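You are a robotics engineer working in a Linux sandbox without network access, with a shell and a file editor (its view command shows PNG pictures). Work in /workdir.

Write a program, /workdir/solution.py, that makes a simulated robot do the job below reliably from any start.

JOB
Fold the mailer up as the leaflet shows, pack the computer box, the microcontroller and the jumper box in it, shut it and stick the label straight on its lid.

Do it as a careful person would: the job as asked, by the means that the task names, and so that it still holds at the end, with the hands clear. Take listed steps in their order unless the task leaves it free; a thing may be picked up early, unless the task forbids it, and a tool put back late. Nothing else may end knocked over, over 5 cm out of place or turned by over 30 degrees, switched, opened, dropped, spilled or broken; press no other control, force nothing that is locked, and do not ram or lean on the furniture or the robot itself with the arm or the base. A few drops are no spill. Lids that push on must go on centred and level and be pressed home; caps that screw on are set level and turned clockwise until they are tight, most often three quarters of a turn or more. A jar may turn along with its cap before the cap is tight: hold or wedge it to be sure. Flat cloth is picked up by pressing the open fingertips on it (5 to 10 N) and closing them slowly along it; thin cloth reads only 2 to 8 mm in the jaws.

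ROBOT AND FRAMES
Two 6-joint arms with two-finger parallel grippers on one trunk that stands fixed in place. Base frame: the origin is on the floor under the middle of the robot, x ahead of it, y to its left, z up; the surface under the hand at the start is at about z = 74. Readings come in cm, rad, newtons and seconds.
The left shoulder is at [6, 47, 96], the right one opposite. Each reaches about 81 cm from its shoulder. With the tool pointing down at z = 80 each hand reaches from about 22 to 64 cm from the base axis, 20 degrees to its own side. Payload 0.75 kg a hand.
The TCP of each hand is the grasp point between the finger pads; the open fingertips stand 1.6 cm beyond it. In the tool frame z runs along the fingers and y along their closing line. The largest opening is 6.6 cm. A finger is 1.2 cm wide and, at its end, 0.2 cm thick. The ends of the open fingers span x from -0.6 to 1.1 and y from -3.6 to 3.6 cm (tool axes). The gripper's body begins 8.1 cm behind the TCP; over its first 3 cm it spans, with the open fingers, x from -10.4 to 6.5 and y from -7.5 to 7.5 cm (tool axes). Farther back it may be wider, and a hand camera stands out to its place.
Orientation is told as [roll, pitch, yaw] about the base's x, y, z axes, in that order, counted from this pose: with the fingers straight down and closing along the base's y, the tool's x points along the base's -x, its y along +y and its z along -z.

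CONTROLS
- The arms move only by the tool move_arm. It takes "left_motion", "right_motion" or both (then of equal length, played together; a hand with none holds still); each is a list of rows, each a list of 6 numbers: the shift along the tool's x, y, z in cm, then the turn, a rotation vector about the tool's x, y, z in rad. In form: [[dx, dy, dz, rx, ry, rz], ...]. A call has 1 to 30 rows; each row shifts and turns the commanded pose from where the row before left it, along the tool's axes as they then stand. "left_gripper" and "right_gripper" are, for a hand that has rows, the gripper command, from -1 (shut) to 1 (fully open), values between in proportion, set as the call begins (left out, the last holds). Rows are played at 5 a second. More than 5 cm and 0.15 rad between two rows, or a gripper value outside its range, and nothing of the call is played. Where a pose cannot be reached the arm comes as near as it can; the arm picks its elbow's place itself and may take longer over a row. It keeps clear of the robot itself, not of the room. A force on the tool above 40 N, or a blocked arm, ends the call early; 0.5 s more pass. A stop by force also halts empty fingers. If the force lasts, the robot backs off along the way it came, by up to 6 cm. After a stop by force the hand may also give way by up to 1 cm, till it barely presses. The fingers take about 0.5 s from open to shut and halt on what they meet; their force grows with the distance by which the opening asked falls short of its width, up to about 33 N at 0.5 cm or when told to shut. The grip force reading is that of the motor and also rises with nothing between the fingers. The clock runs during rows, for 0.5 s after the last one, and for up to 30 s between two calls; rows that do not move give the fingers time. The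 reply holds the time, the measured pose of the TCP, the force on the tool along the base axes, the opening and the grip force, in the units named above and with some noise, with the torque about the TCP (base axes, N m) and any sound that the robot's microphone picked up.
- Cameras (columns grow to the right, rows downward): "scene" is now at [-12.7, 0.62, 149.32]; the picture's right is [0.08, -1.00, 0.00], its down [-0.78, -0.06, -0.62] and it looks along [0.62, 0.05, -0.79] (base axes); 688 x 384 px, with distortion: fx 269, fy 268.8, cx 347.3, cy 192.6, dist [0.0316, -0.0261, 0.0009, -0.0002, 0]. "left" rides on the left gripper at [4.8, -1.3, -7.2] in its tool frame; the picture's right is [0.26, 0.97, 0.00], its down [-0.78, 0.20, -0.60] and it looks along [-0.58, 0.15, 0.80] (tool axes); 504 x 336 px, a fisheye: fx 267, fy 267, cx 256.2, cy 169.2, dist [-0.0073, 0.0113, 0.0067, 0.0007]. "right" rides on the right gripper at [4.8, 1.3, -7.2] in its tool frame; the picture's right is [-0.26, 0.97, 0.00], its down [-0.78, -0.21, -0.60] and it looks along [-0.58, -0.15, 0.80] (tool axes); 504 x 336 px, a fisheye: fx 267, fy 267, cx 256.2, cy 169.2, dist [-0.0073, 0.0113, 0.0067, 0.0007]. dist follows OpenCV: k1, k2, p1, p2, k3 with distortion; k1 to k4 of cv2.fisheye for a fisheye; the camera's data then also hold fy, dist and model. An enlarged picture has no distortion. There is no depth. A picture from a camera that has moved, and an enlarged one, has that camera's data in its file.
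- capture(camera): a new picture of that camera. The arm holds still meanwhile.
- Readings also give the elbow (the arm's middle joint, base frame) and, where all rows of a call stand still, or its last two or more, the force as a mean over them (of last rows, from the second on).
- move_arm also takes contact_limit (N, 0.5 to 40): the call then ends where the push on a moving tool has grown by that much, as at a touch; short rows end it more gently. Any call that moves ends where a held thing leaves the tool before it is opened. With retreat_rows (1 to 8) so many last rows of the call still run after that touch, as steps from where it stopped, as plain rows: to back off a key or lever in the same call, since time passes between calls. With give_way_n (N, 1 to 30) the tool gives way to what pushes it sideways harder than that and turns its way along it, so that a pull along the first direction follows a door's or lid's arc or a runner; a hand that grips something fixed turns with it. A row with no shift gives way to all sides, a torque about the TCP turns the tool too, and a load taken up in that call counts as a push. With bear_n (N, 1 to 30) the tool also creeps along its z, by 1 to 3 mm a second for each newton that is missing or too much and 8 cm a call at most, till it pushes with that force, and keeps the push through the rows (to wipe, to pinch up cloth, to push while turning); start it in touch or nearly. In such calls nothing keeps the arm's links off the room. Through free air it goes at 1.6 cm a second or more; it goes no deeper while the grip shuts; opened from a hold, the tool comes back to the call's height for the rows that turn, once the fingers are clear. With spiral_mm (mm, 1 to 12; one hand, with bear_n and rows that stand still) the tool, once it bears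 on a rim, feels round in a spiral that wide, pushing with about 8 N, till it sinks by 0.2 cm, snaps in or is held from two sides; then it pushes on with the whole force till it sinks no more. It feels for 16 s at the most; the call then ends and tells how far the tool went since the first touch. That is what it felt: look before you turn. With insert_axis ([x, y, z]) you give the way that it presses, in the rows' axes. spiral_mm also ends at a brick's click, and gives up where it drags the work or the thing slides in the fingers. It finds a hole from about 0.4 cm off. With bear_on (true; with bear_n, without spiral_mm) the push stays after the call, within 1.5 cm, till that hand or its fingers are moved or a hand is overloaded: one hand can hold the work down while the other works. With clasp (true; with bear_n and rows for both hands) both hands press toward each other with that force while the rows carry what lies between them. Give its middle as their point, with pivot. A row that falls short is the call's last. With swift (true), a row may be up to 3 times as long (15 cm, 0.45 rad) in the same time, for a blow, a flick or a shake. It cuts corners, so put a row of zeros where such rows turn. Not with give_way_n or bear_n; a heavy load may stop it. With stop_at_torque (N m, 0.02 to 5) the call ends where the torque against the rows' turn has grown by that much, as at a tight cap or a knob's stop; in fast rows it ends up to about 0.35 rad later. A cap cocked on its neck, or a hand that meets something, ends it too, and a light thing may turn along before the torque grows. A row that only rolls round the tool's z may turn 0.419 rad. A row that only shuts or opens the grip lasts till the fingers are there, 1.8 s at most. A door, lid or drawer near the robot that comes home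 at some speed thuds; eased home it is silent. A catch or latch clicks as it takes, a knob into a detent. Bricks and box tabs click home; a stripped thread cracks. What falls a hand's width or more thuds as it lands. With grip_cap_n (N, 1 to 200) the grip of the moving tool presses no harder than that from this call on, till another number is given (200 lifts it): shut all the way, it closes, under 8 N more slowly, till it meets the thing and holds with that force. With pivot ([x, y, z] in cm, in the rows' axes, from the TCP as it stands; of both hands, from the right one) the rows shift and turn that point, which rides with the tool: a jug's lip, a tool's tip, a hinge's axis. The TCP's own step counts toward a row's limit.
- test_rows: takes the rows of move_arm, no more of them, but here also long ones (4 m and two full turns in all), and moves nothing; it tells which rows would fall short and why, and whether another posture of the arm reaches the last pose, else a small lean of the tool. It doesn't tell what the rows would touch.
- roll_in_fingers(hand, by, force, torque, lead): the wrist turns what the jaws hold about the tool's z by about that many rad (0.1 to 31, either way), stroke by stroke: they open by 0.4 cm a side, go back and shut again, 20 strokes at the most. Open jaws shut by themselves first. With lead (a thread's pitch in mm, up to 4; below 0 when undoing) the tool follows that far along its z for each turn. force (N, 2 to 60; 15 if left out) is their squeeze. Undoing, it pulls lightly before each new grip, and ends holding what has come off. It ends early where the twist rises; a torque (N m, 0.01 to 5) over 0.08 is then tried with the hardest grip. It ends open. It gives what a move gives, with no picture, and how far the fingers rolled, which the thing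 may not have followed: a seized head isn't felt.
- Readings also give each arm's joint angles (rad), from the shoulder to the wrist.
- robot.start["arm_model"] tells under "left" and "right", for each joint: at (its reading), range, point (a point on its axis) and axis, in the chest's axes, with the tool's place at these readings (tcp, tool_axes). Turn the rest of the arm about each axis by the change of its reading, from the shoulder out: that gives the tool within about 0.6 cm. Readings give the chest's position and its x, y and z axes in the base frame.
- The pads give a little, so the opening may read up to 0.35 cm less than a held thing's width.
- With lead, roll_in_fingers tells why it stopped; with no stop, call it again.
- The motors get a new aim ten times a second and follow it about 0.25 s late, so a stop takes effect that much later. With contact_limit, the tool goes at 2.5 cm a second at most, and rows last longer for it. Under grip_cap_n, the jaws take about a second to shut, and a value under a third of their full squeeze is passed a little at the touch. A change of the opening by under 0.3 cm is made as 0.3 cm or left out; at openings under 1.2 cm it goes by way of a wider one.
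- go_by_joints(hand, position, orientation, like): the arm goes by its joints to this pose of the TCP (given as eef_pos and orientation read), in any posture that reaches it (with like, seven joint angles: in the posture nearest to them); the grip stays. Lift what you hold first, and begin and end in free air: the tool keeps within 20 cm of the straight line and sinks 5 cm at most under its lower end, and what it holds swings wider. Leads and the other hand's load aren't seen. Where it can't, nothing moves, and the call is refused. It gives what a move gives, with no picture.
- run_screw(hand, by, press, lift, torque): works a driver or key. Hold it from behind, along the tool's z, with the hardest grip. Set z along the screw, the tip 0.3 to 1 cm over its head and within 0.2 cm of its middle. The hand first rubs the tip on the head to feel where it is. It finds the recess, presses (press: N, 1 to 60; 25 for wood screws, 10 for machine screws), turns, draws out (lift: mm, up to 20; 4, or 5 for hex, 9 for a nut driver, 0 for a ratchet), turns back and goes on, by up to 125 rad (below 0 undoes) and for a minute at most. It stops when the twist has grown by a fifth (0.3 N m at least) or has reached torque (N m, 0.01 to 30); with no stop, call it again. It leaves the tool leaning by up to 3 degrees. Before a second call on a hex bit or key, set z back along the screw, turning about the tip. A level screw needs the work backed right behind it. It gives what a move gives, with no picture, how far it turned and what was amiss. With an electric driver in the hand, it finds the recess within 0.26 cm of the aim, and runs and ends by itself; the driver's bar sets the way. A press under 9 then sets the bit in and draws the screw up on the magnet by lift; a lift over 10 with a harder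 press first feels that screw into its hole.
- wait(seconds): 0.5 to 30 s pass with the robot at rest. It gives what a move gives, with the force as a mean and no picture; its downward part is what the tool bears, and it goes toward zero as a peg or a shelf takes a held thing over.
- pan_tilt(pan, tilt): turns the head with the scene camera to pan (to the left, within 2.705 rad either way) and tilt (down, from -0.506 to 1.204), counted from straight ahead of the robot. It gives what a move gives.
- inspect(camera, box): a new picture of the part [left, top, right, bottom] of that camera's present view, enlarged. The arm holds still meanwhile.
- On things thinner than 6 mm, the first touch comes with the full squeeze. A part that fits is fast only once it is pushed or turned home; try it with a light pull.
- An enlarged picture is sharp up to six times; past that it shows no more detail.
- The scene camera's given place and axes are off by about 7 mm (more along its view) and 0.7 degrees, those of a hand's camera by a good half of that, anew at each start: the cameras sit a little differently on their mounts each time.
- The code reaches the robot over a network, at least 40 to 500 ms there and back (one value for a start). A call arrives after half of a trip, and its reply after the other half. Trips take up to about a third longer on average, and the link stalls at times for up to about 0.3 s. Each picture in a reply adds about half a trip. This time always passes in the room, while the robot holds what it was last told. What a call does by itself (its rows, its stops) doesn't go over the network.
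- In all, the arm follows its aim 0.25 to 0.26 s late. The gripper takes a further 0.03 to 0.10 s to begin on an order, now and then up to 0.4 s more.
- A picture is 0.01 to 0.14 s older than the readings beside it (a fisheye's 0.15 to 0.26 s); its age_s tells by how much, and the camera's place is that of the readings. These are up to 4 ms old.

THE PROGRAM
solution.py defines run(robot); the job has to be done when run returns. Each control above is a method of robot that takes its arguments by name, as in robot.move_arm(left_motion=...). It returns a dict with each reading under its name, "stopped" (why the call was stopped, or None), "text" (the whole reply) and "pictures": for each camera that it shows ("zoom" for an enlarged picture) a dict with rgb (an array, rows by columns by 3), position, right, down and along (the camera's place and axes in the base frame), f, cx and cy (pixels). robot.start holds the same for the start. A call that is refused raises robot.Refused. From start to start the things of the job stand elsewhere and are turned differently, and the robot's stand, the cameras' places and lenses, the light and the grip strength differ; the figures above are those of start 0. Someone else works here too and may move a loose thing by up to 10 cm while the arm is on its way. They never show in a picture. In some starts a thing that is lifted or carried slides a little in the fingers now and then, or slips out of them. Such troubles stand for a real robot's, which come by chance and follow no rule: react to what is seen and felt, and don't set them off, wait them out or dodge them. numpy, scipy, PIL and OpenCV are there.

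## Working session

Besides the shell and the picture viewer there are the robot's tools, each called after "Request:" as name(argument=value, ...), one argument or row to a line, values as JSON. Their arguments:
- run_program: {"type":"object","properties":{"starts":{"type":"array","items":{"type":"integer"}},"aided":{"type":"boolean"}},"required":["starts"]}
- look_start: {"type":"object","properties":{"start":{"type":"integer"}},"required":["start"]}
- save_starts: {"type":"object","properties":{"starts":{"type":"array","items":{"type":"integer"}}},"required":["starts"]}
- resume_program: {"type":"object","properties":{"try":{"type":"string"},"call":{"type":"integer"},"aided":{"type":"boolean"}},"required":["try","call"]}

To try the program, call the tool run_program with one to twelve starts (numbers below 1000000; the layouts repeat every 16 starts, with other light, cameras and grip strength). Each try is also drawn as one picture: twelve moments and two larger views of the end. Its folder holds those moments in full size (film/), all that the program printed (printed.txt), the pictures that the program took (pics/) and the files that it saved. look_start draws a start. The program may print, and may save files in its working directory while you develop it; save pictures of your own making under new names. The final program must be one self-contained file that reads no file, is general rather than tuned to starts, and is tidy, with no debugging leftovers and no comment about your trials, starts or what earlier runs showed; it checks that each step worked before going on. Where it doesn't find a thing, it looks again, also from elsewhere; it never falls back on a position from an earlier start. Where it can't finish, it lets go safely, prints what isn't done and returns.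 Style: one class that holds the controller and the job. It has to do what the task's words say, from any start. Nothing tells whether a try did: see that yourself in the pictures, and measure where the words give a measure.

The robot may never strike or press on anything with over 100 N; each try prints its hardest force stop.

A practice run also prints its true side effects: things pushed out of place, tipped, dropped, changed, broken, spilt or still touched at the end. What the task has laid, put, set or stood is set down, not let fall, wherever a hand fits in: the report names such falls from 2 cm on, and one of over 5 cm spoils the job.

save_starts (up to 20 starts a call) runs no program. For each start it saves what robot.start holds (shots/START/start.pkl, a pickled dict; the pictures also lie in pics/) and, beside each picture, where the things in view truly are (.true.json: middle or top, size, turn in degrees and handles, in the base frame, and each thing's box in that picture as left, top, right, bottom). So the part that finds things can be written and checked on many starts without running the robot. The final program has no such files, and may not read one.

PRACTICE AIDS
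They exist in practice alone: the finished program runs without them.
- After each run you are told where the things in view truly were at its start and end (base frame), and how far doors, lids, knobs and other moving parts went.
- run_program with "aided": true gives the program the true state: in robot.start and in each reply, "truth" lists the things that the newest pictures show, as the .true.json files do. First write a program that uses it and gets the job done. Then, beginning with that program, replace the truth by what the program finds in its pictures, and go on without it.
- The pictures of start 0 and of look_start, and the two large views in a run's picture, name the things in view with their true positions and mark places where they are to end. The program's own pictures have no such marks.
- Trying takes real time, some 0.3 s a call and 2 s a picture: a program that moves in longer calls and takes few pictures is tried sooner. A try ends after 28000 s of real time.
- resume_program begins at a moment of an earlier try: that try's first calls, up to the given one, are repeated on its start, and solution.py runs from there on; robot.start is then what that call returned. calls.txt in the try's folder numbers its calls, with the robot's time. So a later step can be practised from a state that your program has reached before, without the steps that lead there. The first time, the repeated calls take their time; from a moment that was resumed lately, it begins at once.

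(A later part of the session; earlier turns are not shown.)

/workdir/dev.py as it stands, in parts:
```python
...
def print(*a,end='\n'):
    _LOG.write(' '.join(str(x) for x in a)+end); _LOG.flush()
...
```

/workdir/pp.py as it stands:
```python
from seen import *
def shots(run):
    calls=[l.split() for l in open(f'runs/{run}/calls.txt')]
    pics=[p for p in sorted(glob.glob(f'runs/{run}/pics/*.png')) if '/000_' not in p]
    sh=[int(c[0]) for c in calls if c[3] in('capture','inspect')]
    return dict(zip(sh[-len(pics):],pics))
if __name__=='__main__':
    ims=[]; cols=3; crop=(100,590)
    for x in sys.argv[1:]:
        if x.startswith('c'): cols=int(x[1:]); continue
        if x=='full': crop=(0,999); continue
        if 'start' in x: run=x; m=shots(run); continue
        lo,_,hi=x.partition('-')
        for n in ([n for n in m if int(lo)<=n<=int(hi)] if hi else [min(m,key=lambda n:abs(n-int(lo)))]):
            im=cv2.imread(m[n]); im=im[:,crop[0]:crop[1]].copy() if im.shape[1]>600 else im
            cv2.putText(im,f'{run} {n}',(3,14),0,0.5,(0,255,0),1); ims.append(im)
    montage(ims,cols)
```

```bash
cd /workdir && cat src/j_job.py; python3 - <<'E'
from pp import *
m=shots('097_start108')
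calls=[l.split() for l in open('runs/097_start108/calls.txt')]
for c in calls:
    if 640<float(c[1])<940 and c[3]!='move_arm': print(c, m.get(int(c[0])))
E
ls runs/097_start108/pics | tr '\n' ' '
```

```text
    # ---- the job ----

    def persist(self, step, *arguments, tries=4):
        """Do a step; after a setback, a refused call or a fit that fails, clear the hands and do it again."""
        for attempt in range(tries):
            try:
                return step(*arguments)
            except self.troubles as trouble:
                print(f'setback: {trouble}')
                if attempt == tries - 1:
                    raise
                self.clear_hands()

    def clear_hands(self):
        """Let go of whatever the hands pinch or press on and take them away."""
        for h in NAME:
            try:
                self.lean_on({h: 0 * UP})
                self.move({h: self.goal_way(h)}, rest=2, grip={h: min(6.6, self.width(h) + 1.2)}, grip_cap_n=200)
                if self.tip(h)[2] < 15:
                    self.move({h: self.goal_way(h, 3 * UP - 4 * self.pose(h)[1][:, 2])})
            except self.troubles:
                self.resync(h)
            for withdraw in (self.park, self.jump):
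                try:
                    withdraw(h)
                    break
                except self.troubles as trouble:
                    print(f'setback: {trouble}')

    def survey(self):
        self.calibrate()
        for name in ITEMS + ['label']:
            self.find(name)
        self.find_strip()
        self.choose_work_place()

    def move_aside(self, name):
        if name not in self.things or self.parking_spot(name) is not None:
            self.find(name)
            spot = self.parking_spot(name)
            if spot is not None:
                self.carry(name, spot, height=2.8)
                self.find(name)

    def stand_wall(self, end):
        ear, wall = ('ear', end, LEFT), ('wall', end)
        for lifted in (end, -end):
            if not self.angles.get(('wall', lifted)) and self.angles.get(('ear', lifted, LEFT), 0) < 9:
                self.settle()
                self.table[lifted] = self.lift_ear(lifted)
        self.settle({ear: (0, 40)})
        if not self.angles.get(wall) and not self.raise_wall(end, self.table[end]):
            self.angles[ear] = 0
            raise Setback('the fingers missed an ear')
        self.settle({wall: (0, 100), ear: (-30, 30)}, slack=9)
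        if self.angles[wall] < 60:
            self.angles.update({wall: 0, ear: 0})
            raise Setback('an end wall did not stay up')

    def turn_ears_in(self, h):
        ears = [('ear', end, h) for end in (BACK, FRONT)]
        doubtful = {('wall', BACK): (60, 95), ears[0]: (-45, 100), ears[1]: (0, 0)}
        self.settle(doubtful)
        for _ in range(3):
            self.hold_floor(-h, brace=not self.is_locked(-h))
            if self.angles[ears[0]] < 28:
                self.draw_ear(h)
            for ear in ears:
                if self.angles[ear] < 77:
                    self.fold_ear(h, ear[1])
            self.unpin(-h, OVER_RIM)
            self.settle(doubtful, slack=1.5)
            if min(self.angles[ear] for ear in ears) >= 77:
                return
        raise Setback('the ears did not stay in')

    def stand_side(self, h):
        doubtful = {('outer', h): (0, 60), ('inner', h): (0, 60)}
        self.settle(doubtful, slack=1.5)
        if self.angles['outer', h] < 20:
            self.hold_floor(-h)
            self.raise_side(h)
            self.unpin(-h, OVER_RIM)
            self.settle(doubtful, slack=9)
        if self.angles['outer', h] < 20:
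            raise Setback('a side panel did not come up')

    def lock_side(self, h):
        self.settle(slack=3)
        self.hold_floor(-h)
        for top in (99, 103, 107):
            leaning = [end for end in (FRONT, BACK) if self.angles['wall', end] < 82]
            for end in leaning:
                self.right_wall(h, end, top)
            if leaning:
                self.park(h)
                self.locate({('wall', BACK): (60, 95)})
        flat = self.roll_side(h)
        if flat:
            self.seat_side(h)
        self.park(h)
        self.unpin(-h, OVER_RIM)
        self.settle({('outer', h): (45, 90)}, slack=9)
        if not flat or self.angles['outer', h] < 75:
            self.angles['top', h], self.angles['inner', h] = SPRUNG_SIDE[1:]
            raise Setback('the tabs of a side did not stay in their slots')
        self.angles['outer', h] = 90

    def pack(self, name):
        self.settle(slack=1.5)
        if name in self.things or not self.is_packed(name):
            x, y, z, side = SLOTS[name]
            slot = vec(*self.to_world((x, y, z)), self.place[2])
            for _ in range(3):
                if self.plan_carry(name, self.find(name), slot, side):
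                    break
                self.drag_clear(name, slot, side)
            else:
                self.find(name)
            self.carry(name, slot, side, entry=4.5)
            self.settle(slack=9)
            if not self.is_packed(name):
                raise Setback(f'the {name} is not in the mailer')
        self.packed.add(name)

    def turn_wing_in(self, h):
        self.settle({('wing', h): (-30, 100)}, slack=1.5)
        self.hold_goods(-h)
        self.fold_wing(h)
        self.park(h)
        self.unpin(-h, (-0.5, 0, 7))
        self.settle({('wing', h): (0, 100)}, slack=9)
        if self.angles['wing', h] < 75:
            raise Setback('a wing did not stay in')

    def shut(self):
        self.settle(slack=1.5 if self.angles.get('lid', 0) < 30 else 9)
        self.hold_wall(RIGHT)
        self.locate()
        lid = self.angles.get('lid', 0)
        if self.angles.get('tuck', 0) < 20 or 15 < lid < 65:
            self.crease_tuck()
            self.locate({'lid': (0, 30)} if lid else None)
        self.shut_lid()
        self.settle({'lid': (0, 90)}, slack=9)
        self.see_lid()
        if self.angles['lid'] < 85:
            raise Setback('the lid did not stay shut')

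    def stick_label(self):
        self.settle(slack=2.5)
        self.find('label')
        self.peel_label()
        self.locate()
        self.lay_label()
        self.settle(slack=9)

    def steps(self):
        """The job's steps in order: what each achieves, the method and its arguments."""
        sides = [('folding the ears in', self.turn_ears_in), ('raising the side', self.stand_side),
                 ('locking the side', self.lock_side)]
        return [('finding the things', self.survey),
                *[(f'moving the {name} out of the way', self.move_aside, name) for name in ITEMS[::-1]],
                ('standing the back wall up', self.stand_wall, BACK), ('standing the front wall up', self.stand_wall, FRONT),
                *[(f'{what} on the {NAME[h]}', step, h) for h in NAME for what, step in sides],
                *[(f'packing the {name}', self.pack, name) for name in ITEMS],
                *[(f'folding the {NAME[h]} wing', self.turn_wing_in, h) for h in NAME],
                ('shutting the lid', self.shut), ('sticking the label on', self.stick_label)]

    def run(self):
        steps = self.steps()
        for index, (_, step, *arguments) in enumerate(steps):
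            try:
                self.persist(step, *arguments)
            except self.troubles:
                self.clear_hands()
                print('Not done:', '; '.join(what for what, *_ in steps[index:]))
                return
        print('The job is done.' if self.label_is_on() else 'Not done: the label does not show straight on the lid.')
['308', '659.7', 's', 'wait'] None
['337', '711.9', 's', 'inspect'] runs/097_start108/pics/384_zoom.png
['338', '712.3', 's', 'inspect'] runs/097_start108/pics/385_zoom.png
['341', '715.1', 's', 'capture'] runs/097_start108/pics/388_scene.png
['342', '715.3', 's', 'inspect'] runs/097_start108/pics/389_zoom.png
['343', '715.5', 's', 'inspect'] runs/097_start108/pics/390_zoom.png
['345', '721.6', 's', 'capture'] runs/097_start108/pics/392_left.png
['356', '750.9', 's', 'inspect'] runs/097_start108/pics/403_zoom.png
['357', '751.2', 's', 'inspect'] runs/097_start108/pics/404_zoom.png
['358', '751.4', 's', 'inspect'] runs/097_start108/pics/405_zoom.png
['360', '752.9', 's', 'capture'] runs/097_start108/pics/408_scene.png
['361', '753.2', 's', 'inspect'] runs/097_start108/pics/409_zoom.png
['363', '755.5', 's', 'capture'] runs/097_start108/pics/411_right.png
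['374', '786.6', 's', 'inspect'] runs/097_start108/pics/422_zoom.png
['375', '786.9', 's', 'inspect'] runs/097_start108/pics/423_zoom.png
['376', '787.1', 's', 'inspect'] runs/097_start108/pics/424_zoom.png
['378', '788.6', 's', 'capture'] runs/097_start108/pics/426_scene.png
['379', '788.9', 's', 'inspect'] runs/097_start108/pics/427_zoom.png
['380', '789.1', 's', 'inspect'] runs/097_start108/pics/428_zoom.png
['383', '791.8', 's', 'capture'] runs/097_start108/pics/431_scene.png
['384', '792.0', 's', 'inspect'] runs/097_start108/pics/432_zoom.png
['385', '792.2', 's', 'inspect'] runs/097_start108/pics/433_zoom.png
['387', '798.1', 's', 'capture'] runs/097_start108/pics/435_left.png
['390', '802.6', 's', 'capture'] runs/097_start108/pics/438_left.png
['401', '831.6', 's', 'inspect'] runs/097_start108/pics/449_zoom.png
['402', '832.0', 's', 'inspect'] runs/097_start108/pics/450_zoom.png
['403', '832.2', 's', 'inspect'] runs/097_start108/pics/451_zoom.png
['411', '861.9', 's', 'wait'] None
['417', '876.5', 's', 'inspect'] runs/097_start108/pics/466_zoom.png
['418', '877.0', 's', 'inspect'] runs/097_start108/pics/467_zoom.png
['426', '906.3', 's', 'wait'] None
['432', '921.2', 's', 'inspect'] runs/097_start108/pics/482_zoom.png
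['433', '921.6', 's', 'inspect'] runs/097_start108/pics/483_zoom.png
['438', '929.1', 's', 'inspect'] runs/097_start108/pics/488_zoom.png
000_left.json 000_left.png 000_right.json 000_right.png 000_scene.json 000_scene.png 005_scene.json 005_scene.png 006_zoom.json 006_zoom.png 008_left.json 008_left.png 009_right.json 009_right.png 012_left.json 012_left.png 013_right.json 013_right.png 015_left.json 015_left.png 016_right.json 016_right.png 019_left.json 019_left.png 020_right.json 020_right.png 022_left.json 022_left.png 023_right.json 023_right.png 026_left.json 026_left.png 027_right.json 027_right.png 031_scene.json 031_scene.png 032_zoom.json 032_zoom.png 033_scene.json 033_scene.png 034_zoom.json 034_zoom.png 035_scene.json 035_scene.png 036_zoom.json 036_zoom.png 037_scene.json 037_scene.png 038_zoom.json 038_zoom.png 039_scene.json 039_scene.png 040_scene.json 040_scene.png 041_zoom.json 041_zoom.png 042_zoom.json 042_zoom.png 044_left.json 044_left.png 060_scene.json 060_scene.png 061_zoom.json 061_zoom.png 062_zoom.json 062_zoom.png 076_zoom.json 076_zoom.png 097_zoom.json 097_zoom.png 116_zoom.json 116_zoom.png 140_zoom.json 140_zoom.png 141_zoom.json 141_zoom.png 154_zoom.json 154_zoom.png 177_zoom.json 177_zoom.png 178_zoom.json 178_zoom.png 187_zoom.json 187_zoom.png 213_zoom.json 213_zoom.png 214_zoom.json 214_zoom.png 234_zoom.json 234_zoom.png 235_zoom.json 235_zoom.png 253_zoom.json 253_zoom.png 286_zoom.json 286_zoom.png 287_zoom.json 287_zoom.png 295_zoom.json 295_zoom.png 321_zoom.json 321_zoom.png 322_zoom.json 322_zoom.png 341_zoom.json 341_zoom.png 342_zoom.json 342_zoom.png 384_zoom.json 384_zoom.png 385_zoom.json 385_zoom.png 388_scene.json 388_scene.png 389_zoom.json 389_zoom.png 390_zoom.json 390_zoom.png 392_left.json 392_left.png 403_zoom.json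 403_zoom.png 404_zoom.json 404_zoom.png 405_zoom.json 405_zoom.png 408_scene.json 408_scene.png 409_zoom.json 409_zoom.png 411_right.json 411_right.png 422_zoom.json 422_zoom.png 423_zoom.json 423_zoom.png 424_zoom.json 424_zoom.png 426_scene.json 426_scene.png 427_zoom.json 427_zoom.png 428_zoom.json 428_zoom.png 431_scene.json 431_scene.png 432_zoom.json 432_zoom.png 433_zoom.json 433_zoom.png 435_left.json 435_left.png 438_left.json 438_left.png 449_zoom.json 449_zoom.png 450_zoom.json 450_zoom.png 451_zoom.json 451_zoom.png 466_zoom.json 466_zoom.png 467_zoom.json 467_zoom.png 482_zoom.json 482_zoom.png 483_zoom.json 483_zoom.png 488_zoom.json 488_zoom.png 500_zoom.json 500_zoom.png 520_zoom.json 520_zoom.png 523_left.json 523_left.png 525_zoom.json 525_zoom.png 528_scene.json 528_scene.png 529_zoom.json 529_zoom.png 531_right.json 531_right.png 536_zoom.json 536_zoom.png 540_zoom.json 540_zoom.png 553_zoom.json 553_zoom.png 555_zoom.json 555_zoom.png 
```

```bash
cd /workdir && python3 - <<'E'
import cv2,numpy as np
ims=[cv2.imread('runs/097_start108/film/'+n) for n in ('01_35s.png','08_695s.png','09_789s.png','10_933s.png')]
print(ims[0].shape)
cv2.imwrite('tmp/b.png',np.vstack([np.hstack(ims[:2]),np.hstack(ims[2:])]))
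E
```

```text
(400, 640, 3)
```

View /workdir/tmp/b.png

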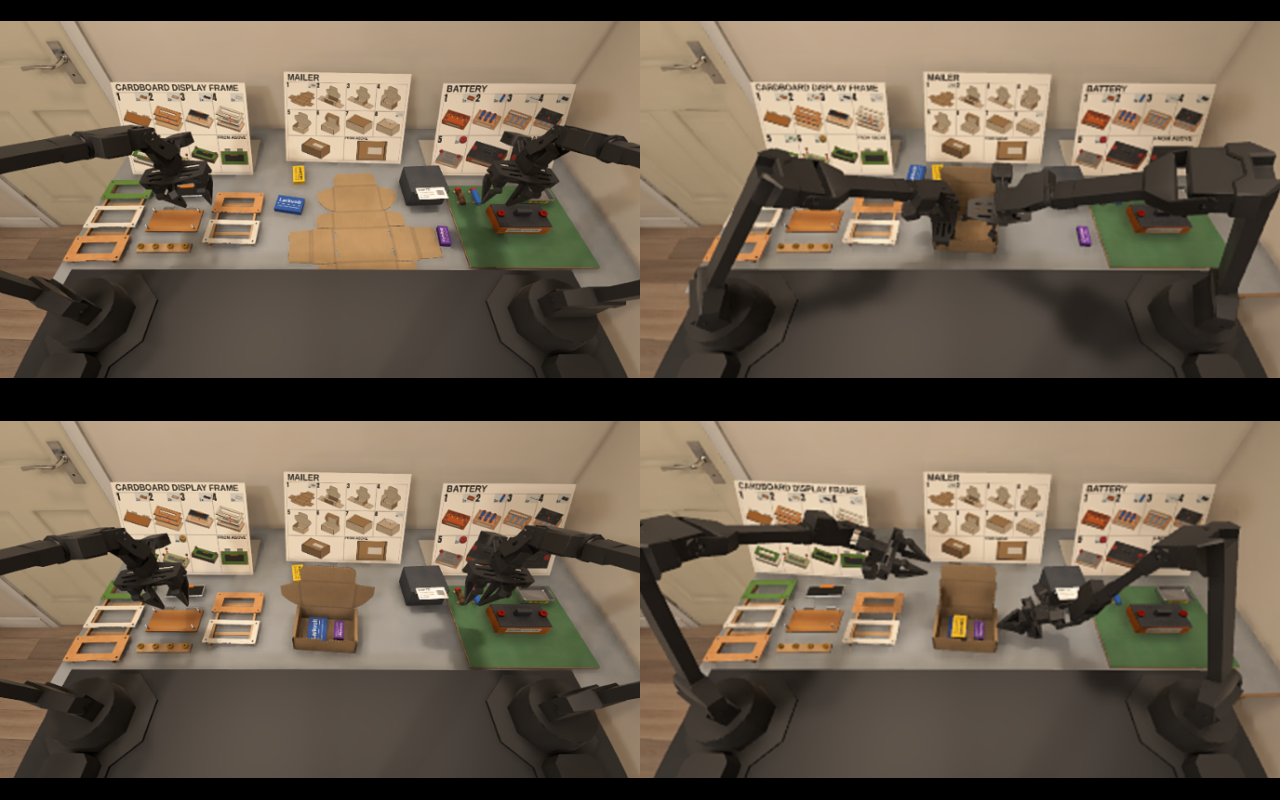

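```bash
cd /workdir && python3 pp.py c3 full 097_start108 376-438; sed -n 374,440p runs/097_start108/calls.txt | tr '\n' ';'
```

```text
374 786.6 s inspect;375 786.9 s inspect;376 787.1 s inspect;377 788.5 s move_arm;378 788.6 s capture;379 788.9 s inspect;380 789.1 s inspect;381 790.4 s move_arm;382 791.7 s move_arm;383 791.8 s capture;384 792.0 s inspect;385 792.2 s inspect;386 798.0 s move_arm;387 798.1 s capture;388 801.5 s move_arm;389 802.5 s move_arm;390 802.6 s capture;391 804.6 s move_arm;392 806.8 s move_arm;393 808.2 s move_arm;394 816.9 s move_arm;395 817.9 s move_arm;396 821.2 s move_arm;397 822.2 s move_arm;398 823.4 s move_arm;399 825.8 s move_arm;400 831.5 s move_arm;401 831.6 s inspect;402 832.0 s inspect;403 832.2 s inspect;404 840.1 s move_arm;405 841.6 s move_arm;406 842.8 s move_arm;407 844.4 s move_arm;408 846.5 s move_arm;409 847.7 s move_arm;410 851.3 s move_arm;411 861.9 s wait;412 863.8 s move_arm;413 866.7 s move_arm;414 868.1 s move_arm;415 869.5 s move_arm;416 876.4 s move_arm;417 876.5 s inspect;418 877.0 s inspect;419 884.5 s move_arm;420 886.0 s move_arm;421 887.2 s move_arm;422 888.6 s move_arm;423 890.7 s move_arm;424 891.9 s move_arm;425 895.5 s move_arm;426 906.3 s wait;427 908.1 s move_arm;428 911.2 s move_arm;429 912.6 s move_arm;430 914.0 s move_arm;431 921.1 s move_arm;432 921.2 s inspect;433 921.6 s inspect;434 925.3 s move_arm;435 926.4 s move_arm;436 927.6 s move_arm;437 929.0 s move_arm;438 929.1 s inspect;439 932.8 s move_arm;440 934.2 s move_arm;
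```

View /workdir/tmp/b.png

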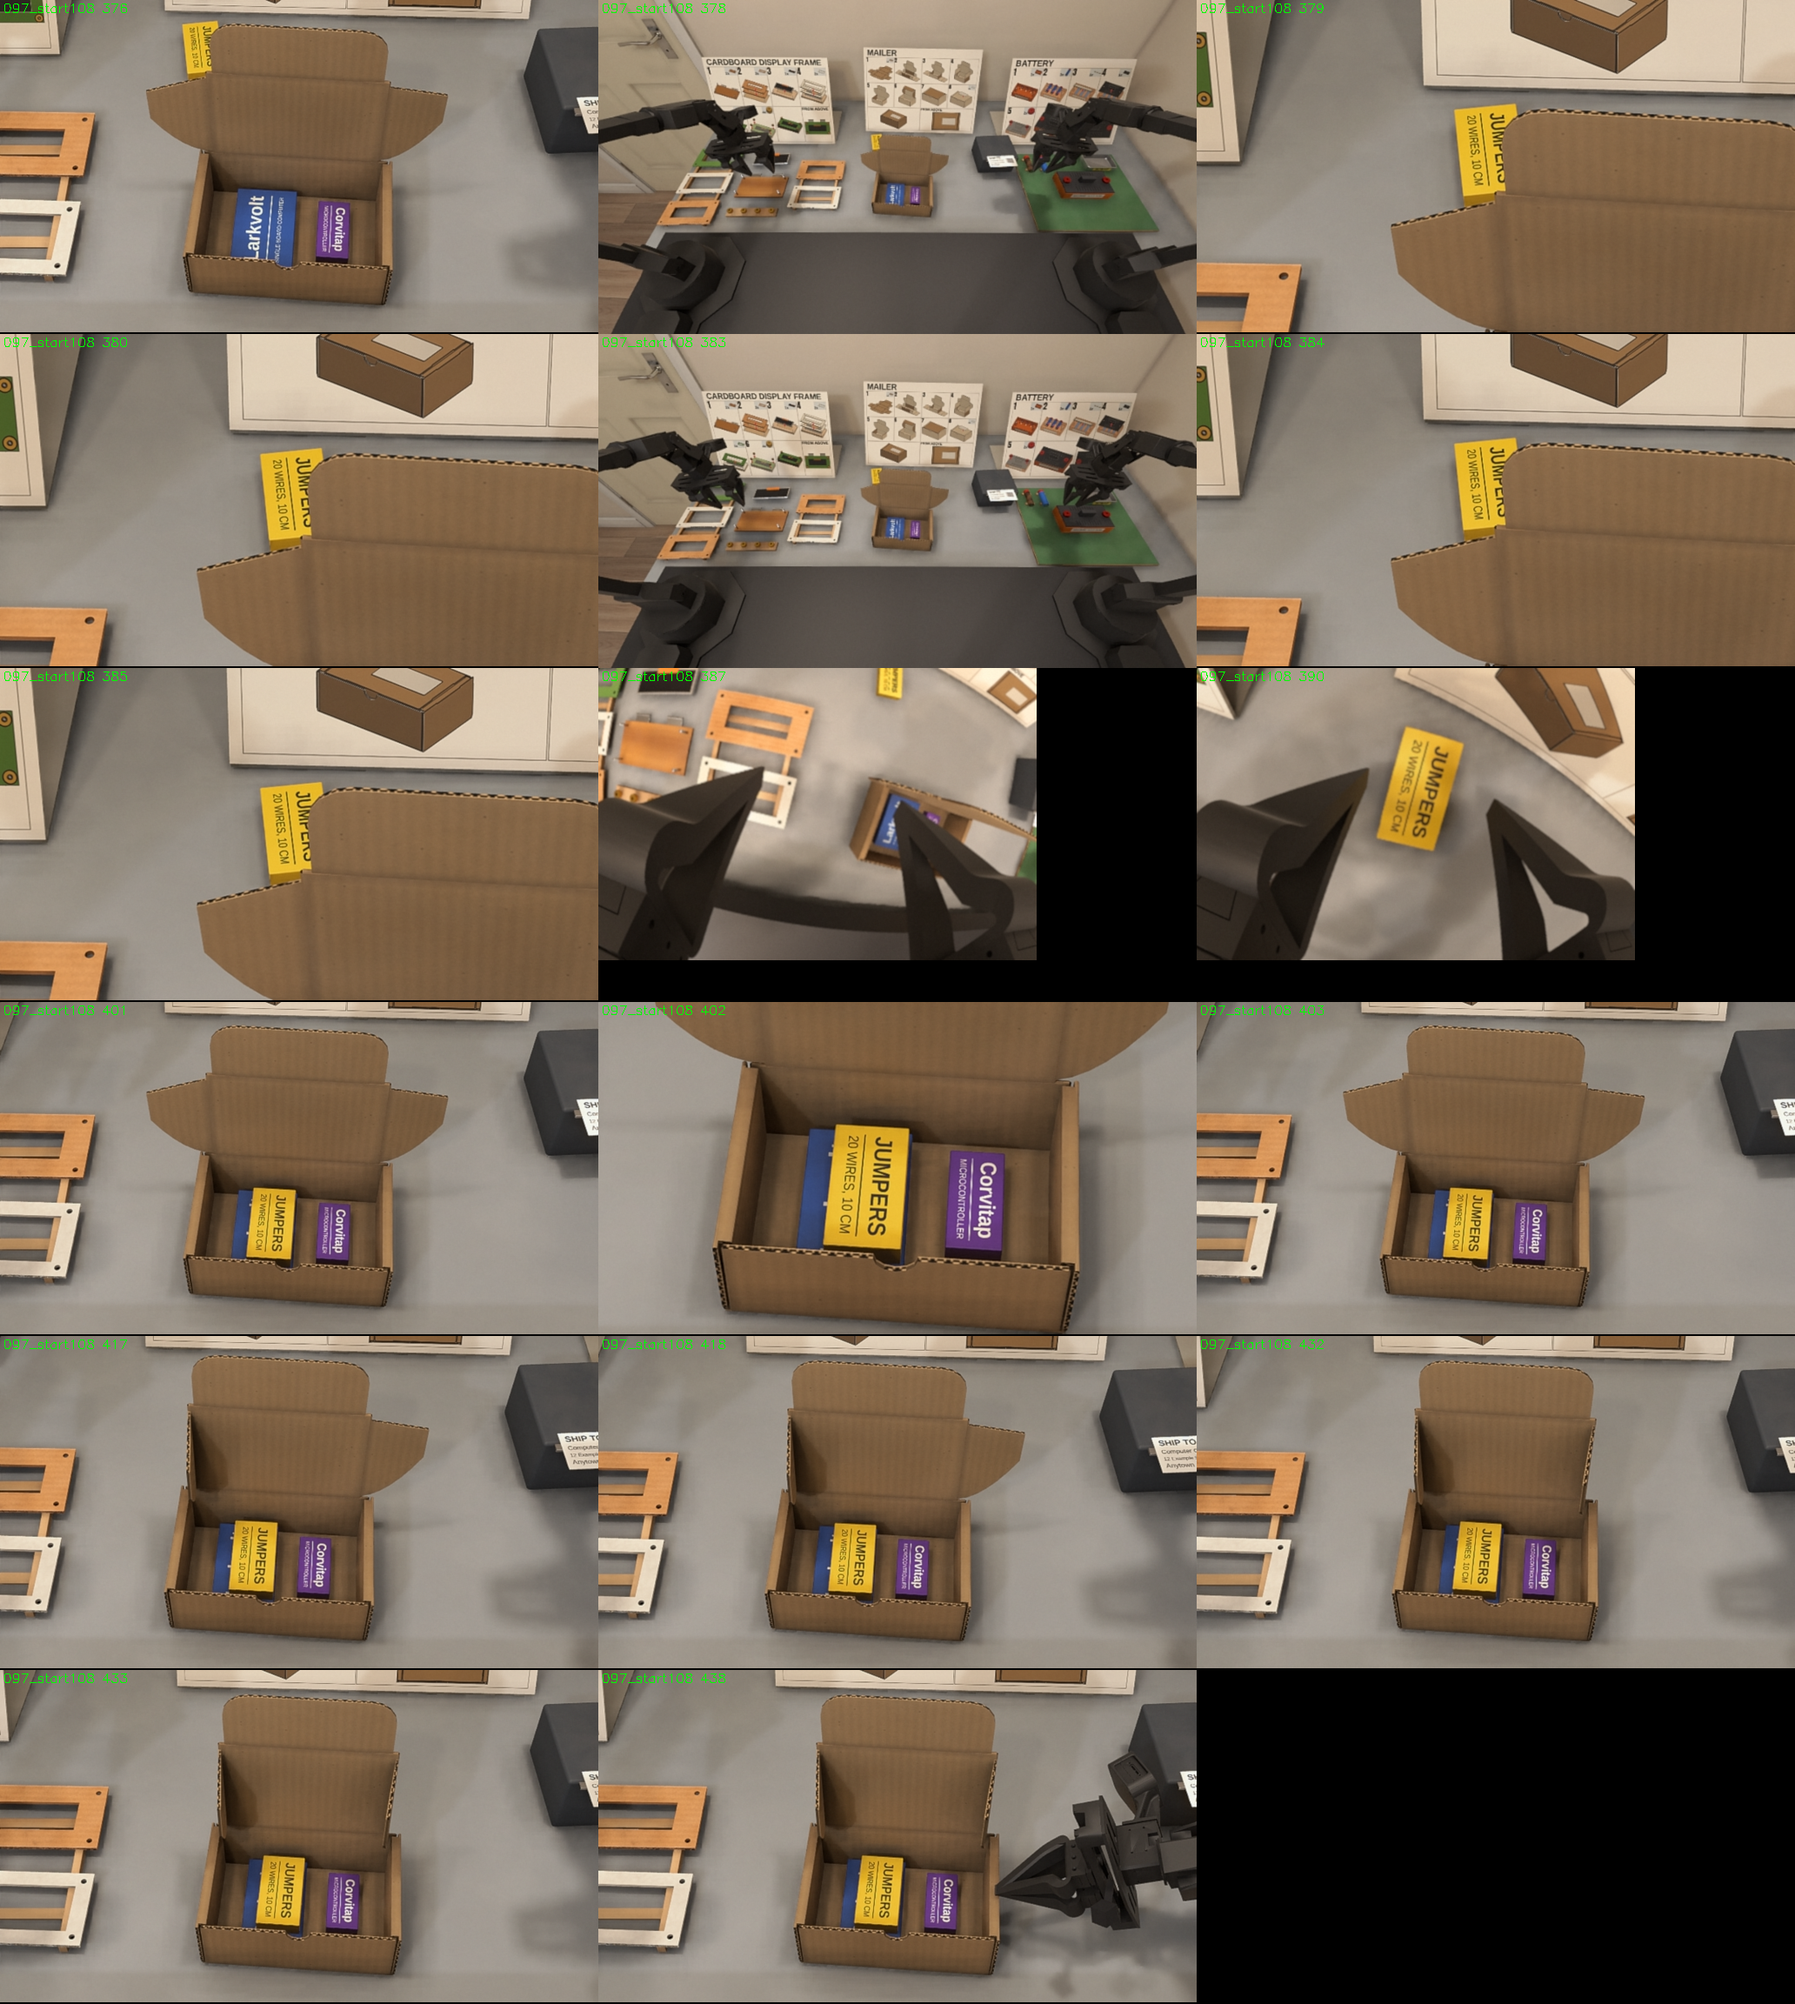

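```bash
cd /workdir && ls shots | head -40 | tr '\n' ' '; python3 - <<'E'
import json,glob
for s in range(16):
    f=glob.glob(f'shots/{s}/pics/*scene.true.json')
    if not f: continue
    d=json.load(open(f[0]))
    if s==0: print(json.dumps(d)[:1500])
    items=d if isinstance(d,list) else d.get('things',d)
    out=[]
    for t in items:
        n=t.get('name')
        if 'leaflet' in n or 'label' in n or 'feeder' in n or 'jumper' in n: out.append((n,t.get('middle',t.get('top')),t.get('size'),t.get('turn')))
    print(s); 
    for o in out: print('   ',o)
E
```

```text
0 1 10 11 12 13 14 15 2 3 4 5 6 7 8 9 {"time_s": 0.0, "things": [{"name": "mailer", "centre": [29.5, -3.5, 74.1], "size": [17.6, 11.3, 0.3], "yaw": -97.0, "tilt": 0, "foot_top_z": [74.0, 74.3], "box": [339, 219, 400, 261]}, {"name": "computer box", "centre": [44.5, 16.0, 74.8], "size": [8.8, 5.7, 1.7], "yaw": -68.0, "tilt": 0, "foot_top_z": [74.0, 75.7], "box": [301, 186, 330, 207]}, {"name": "mailer inside", "top": [29.9, -3.6, 74.3], "size": [13.2, 8.6], "yaw": -97.0}, {"name": "microcontroller", "centre": [27.9, -30.6, 74.8], "size": [6.2, 3.0, 1.6], "yaw": -17.0, "tilt": 0, "foot_top_z": [74.0, 75.6], "box": [453, 237, 468, 260]}, {"name": "jumper box", "centre": [59.0, 16.8, 74.8], "size": [7.6, 4.0, 1.6], "yaw": -118.0, "tilt": 0, "foot_top_z": [74.0, 75.6], "box": [312, 158, 330, 174]}, {"name": "label", "centre": [41.1, -26.2, 81.6], "size": [8.8, 4.4, 0.0], "yaw": -89.0, "tilt": 0, "foot_top_z": [81.5, 81.6], "box": [430, 193, 461, 206]}, {"name": "mailer left outer wall", "centre": [31.1, 8.4, 74.1], "moves": "turns", "axis": [0.99, -0.13, 0.0], "pivot": [30.7, 5.3, 74.1], "now": -0.0, "shut_open": [90.0, 0.0], "box": [319, 215, 346, 250]}, {"name": "mailer left wall top", "centre": [31.5, 11.9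, 74.1], "moves": "turns", "axis": [0.99, -0.13, 0.0], "pivot": [31.5, 11.5, 74.1], "now": 0.0, "shut_open": [90.0, 0.0], "box": [317, 216, 328, 245]}, {"name": "mailer left inner wall", "centre": [31.9, 15.3, 74.1], "handles": [[32.2, 17.6, 74.1]], "moves": "turns", "axis": [0.99, -0.13, 0.0], "pivot": [31.6, 12.
0
    ('jumper box', None, [7.6, 4.0, 1.6], None)
    ('label', None, [8.8, 4.4, 0.0], None)
1
    ('jumper box', None, [7.6, 4.0, 1.6], None)
    ('label', None, [8.8, 4.4, 0.0], None)
2
    ('jumper box', None, [7.6, 4.0, 1.6], None)
    ('label', None, [8.8, 4.4, 0.0], None)
    ('label feeder', None, [12.0, 11.8, 7.5], None)
3
    ('jumper box', None, [7.6, 4.0, 1.6], None)
    ('label', None, [8.8, 4.4, 0.0], None)
4
    ('jumper box', None, [7.6, 4.0, 1.6], None)
    ('label', None, [8.8, 4.4, 0.0], None)
5
    ('jumper box', None, [7.6, 4.0, 1.6], None)
    ('label', None, [8.8, 4.4, 0.0], None)
    ('label feeder', None, [12.0, 11.8, 7.5], None)
6
    ('jumper box', None, [7.6, 4.0, 1.6], None)
    ('label', None, [8.8, 4.4, 0.0], None)
7
    ('jumper box', None, [7.6, 4.0, 1.6], None)
    ('label', None, [8.8, 4.4, 0.0], None)
    ('label feeder', None, [12.0, 11.8, 7.5], None)
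8
    ('jumper box', None, [7.6, 4.0, 1.6], None)
    ('label', None, [8.8, 4.4, 0.0], None)
    ('label feeder', None, [12.0, 11.8, 7.5], None)
9
    ('jumper box', None, [7.6, 4.0, 1.6], None)
    ('label', None, [8.8, 4.4, 0.0], None)
    ('label feeder', None, [12.0, 11.8, 7.5], None)
10
    ('jumper box', None, [7.6, 4.0, 1.6], None)
    ('label', None, [8.8, 4.4, 0.0], None)
    ('label feeder', None, [12.0, 11.8, 7.5], None)
11
    ('jumper box', None, [7.6, 4.0, 1.6], None)
    ('label', None, [8.8, 4.4, 0.0], None)
    ('label feeder', None, [12.0, 11.8, 7.5], None)
12
    ('jumper box', None, [7.6, 4.0, 1.6], None)
    ('label', None, [8.8, 4.4, 0.0], None)
    ('label feeder', None, [12.0, 11.8, 7.5], None)
13
    ('jumper box', None, [7.6, 4.0, 1.6], None)
    ('label', None, [8.8, 4.4, 0.0], None)
14
    ('jumper box', None, [7.6, 4.0, 1.6], None)
    ('label', None, [8.8, 4.4, 0.0], None)
    ('label feeder', None, [12.0, 11.8, 7.5], None)
15
    ('jumper box', None, [7.6, 4.0, 1.6], None)
    ('label', None, [8.8, 4.4, 0.0], None)
```

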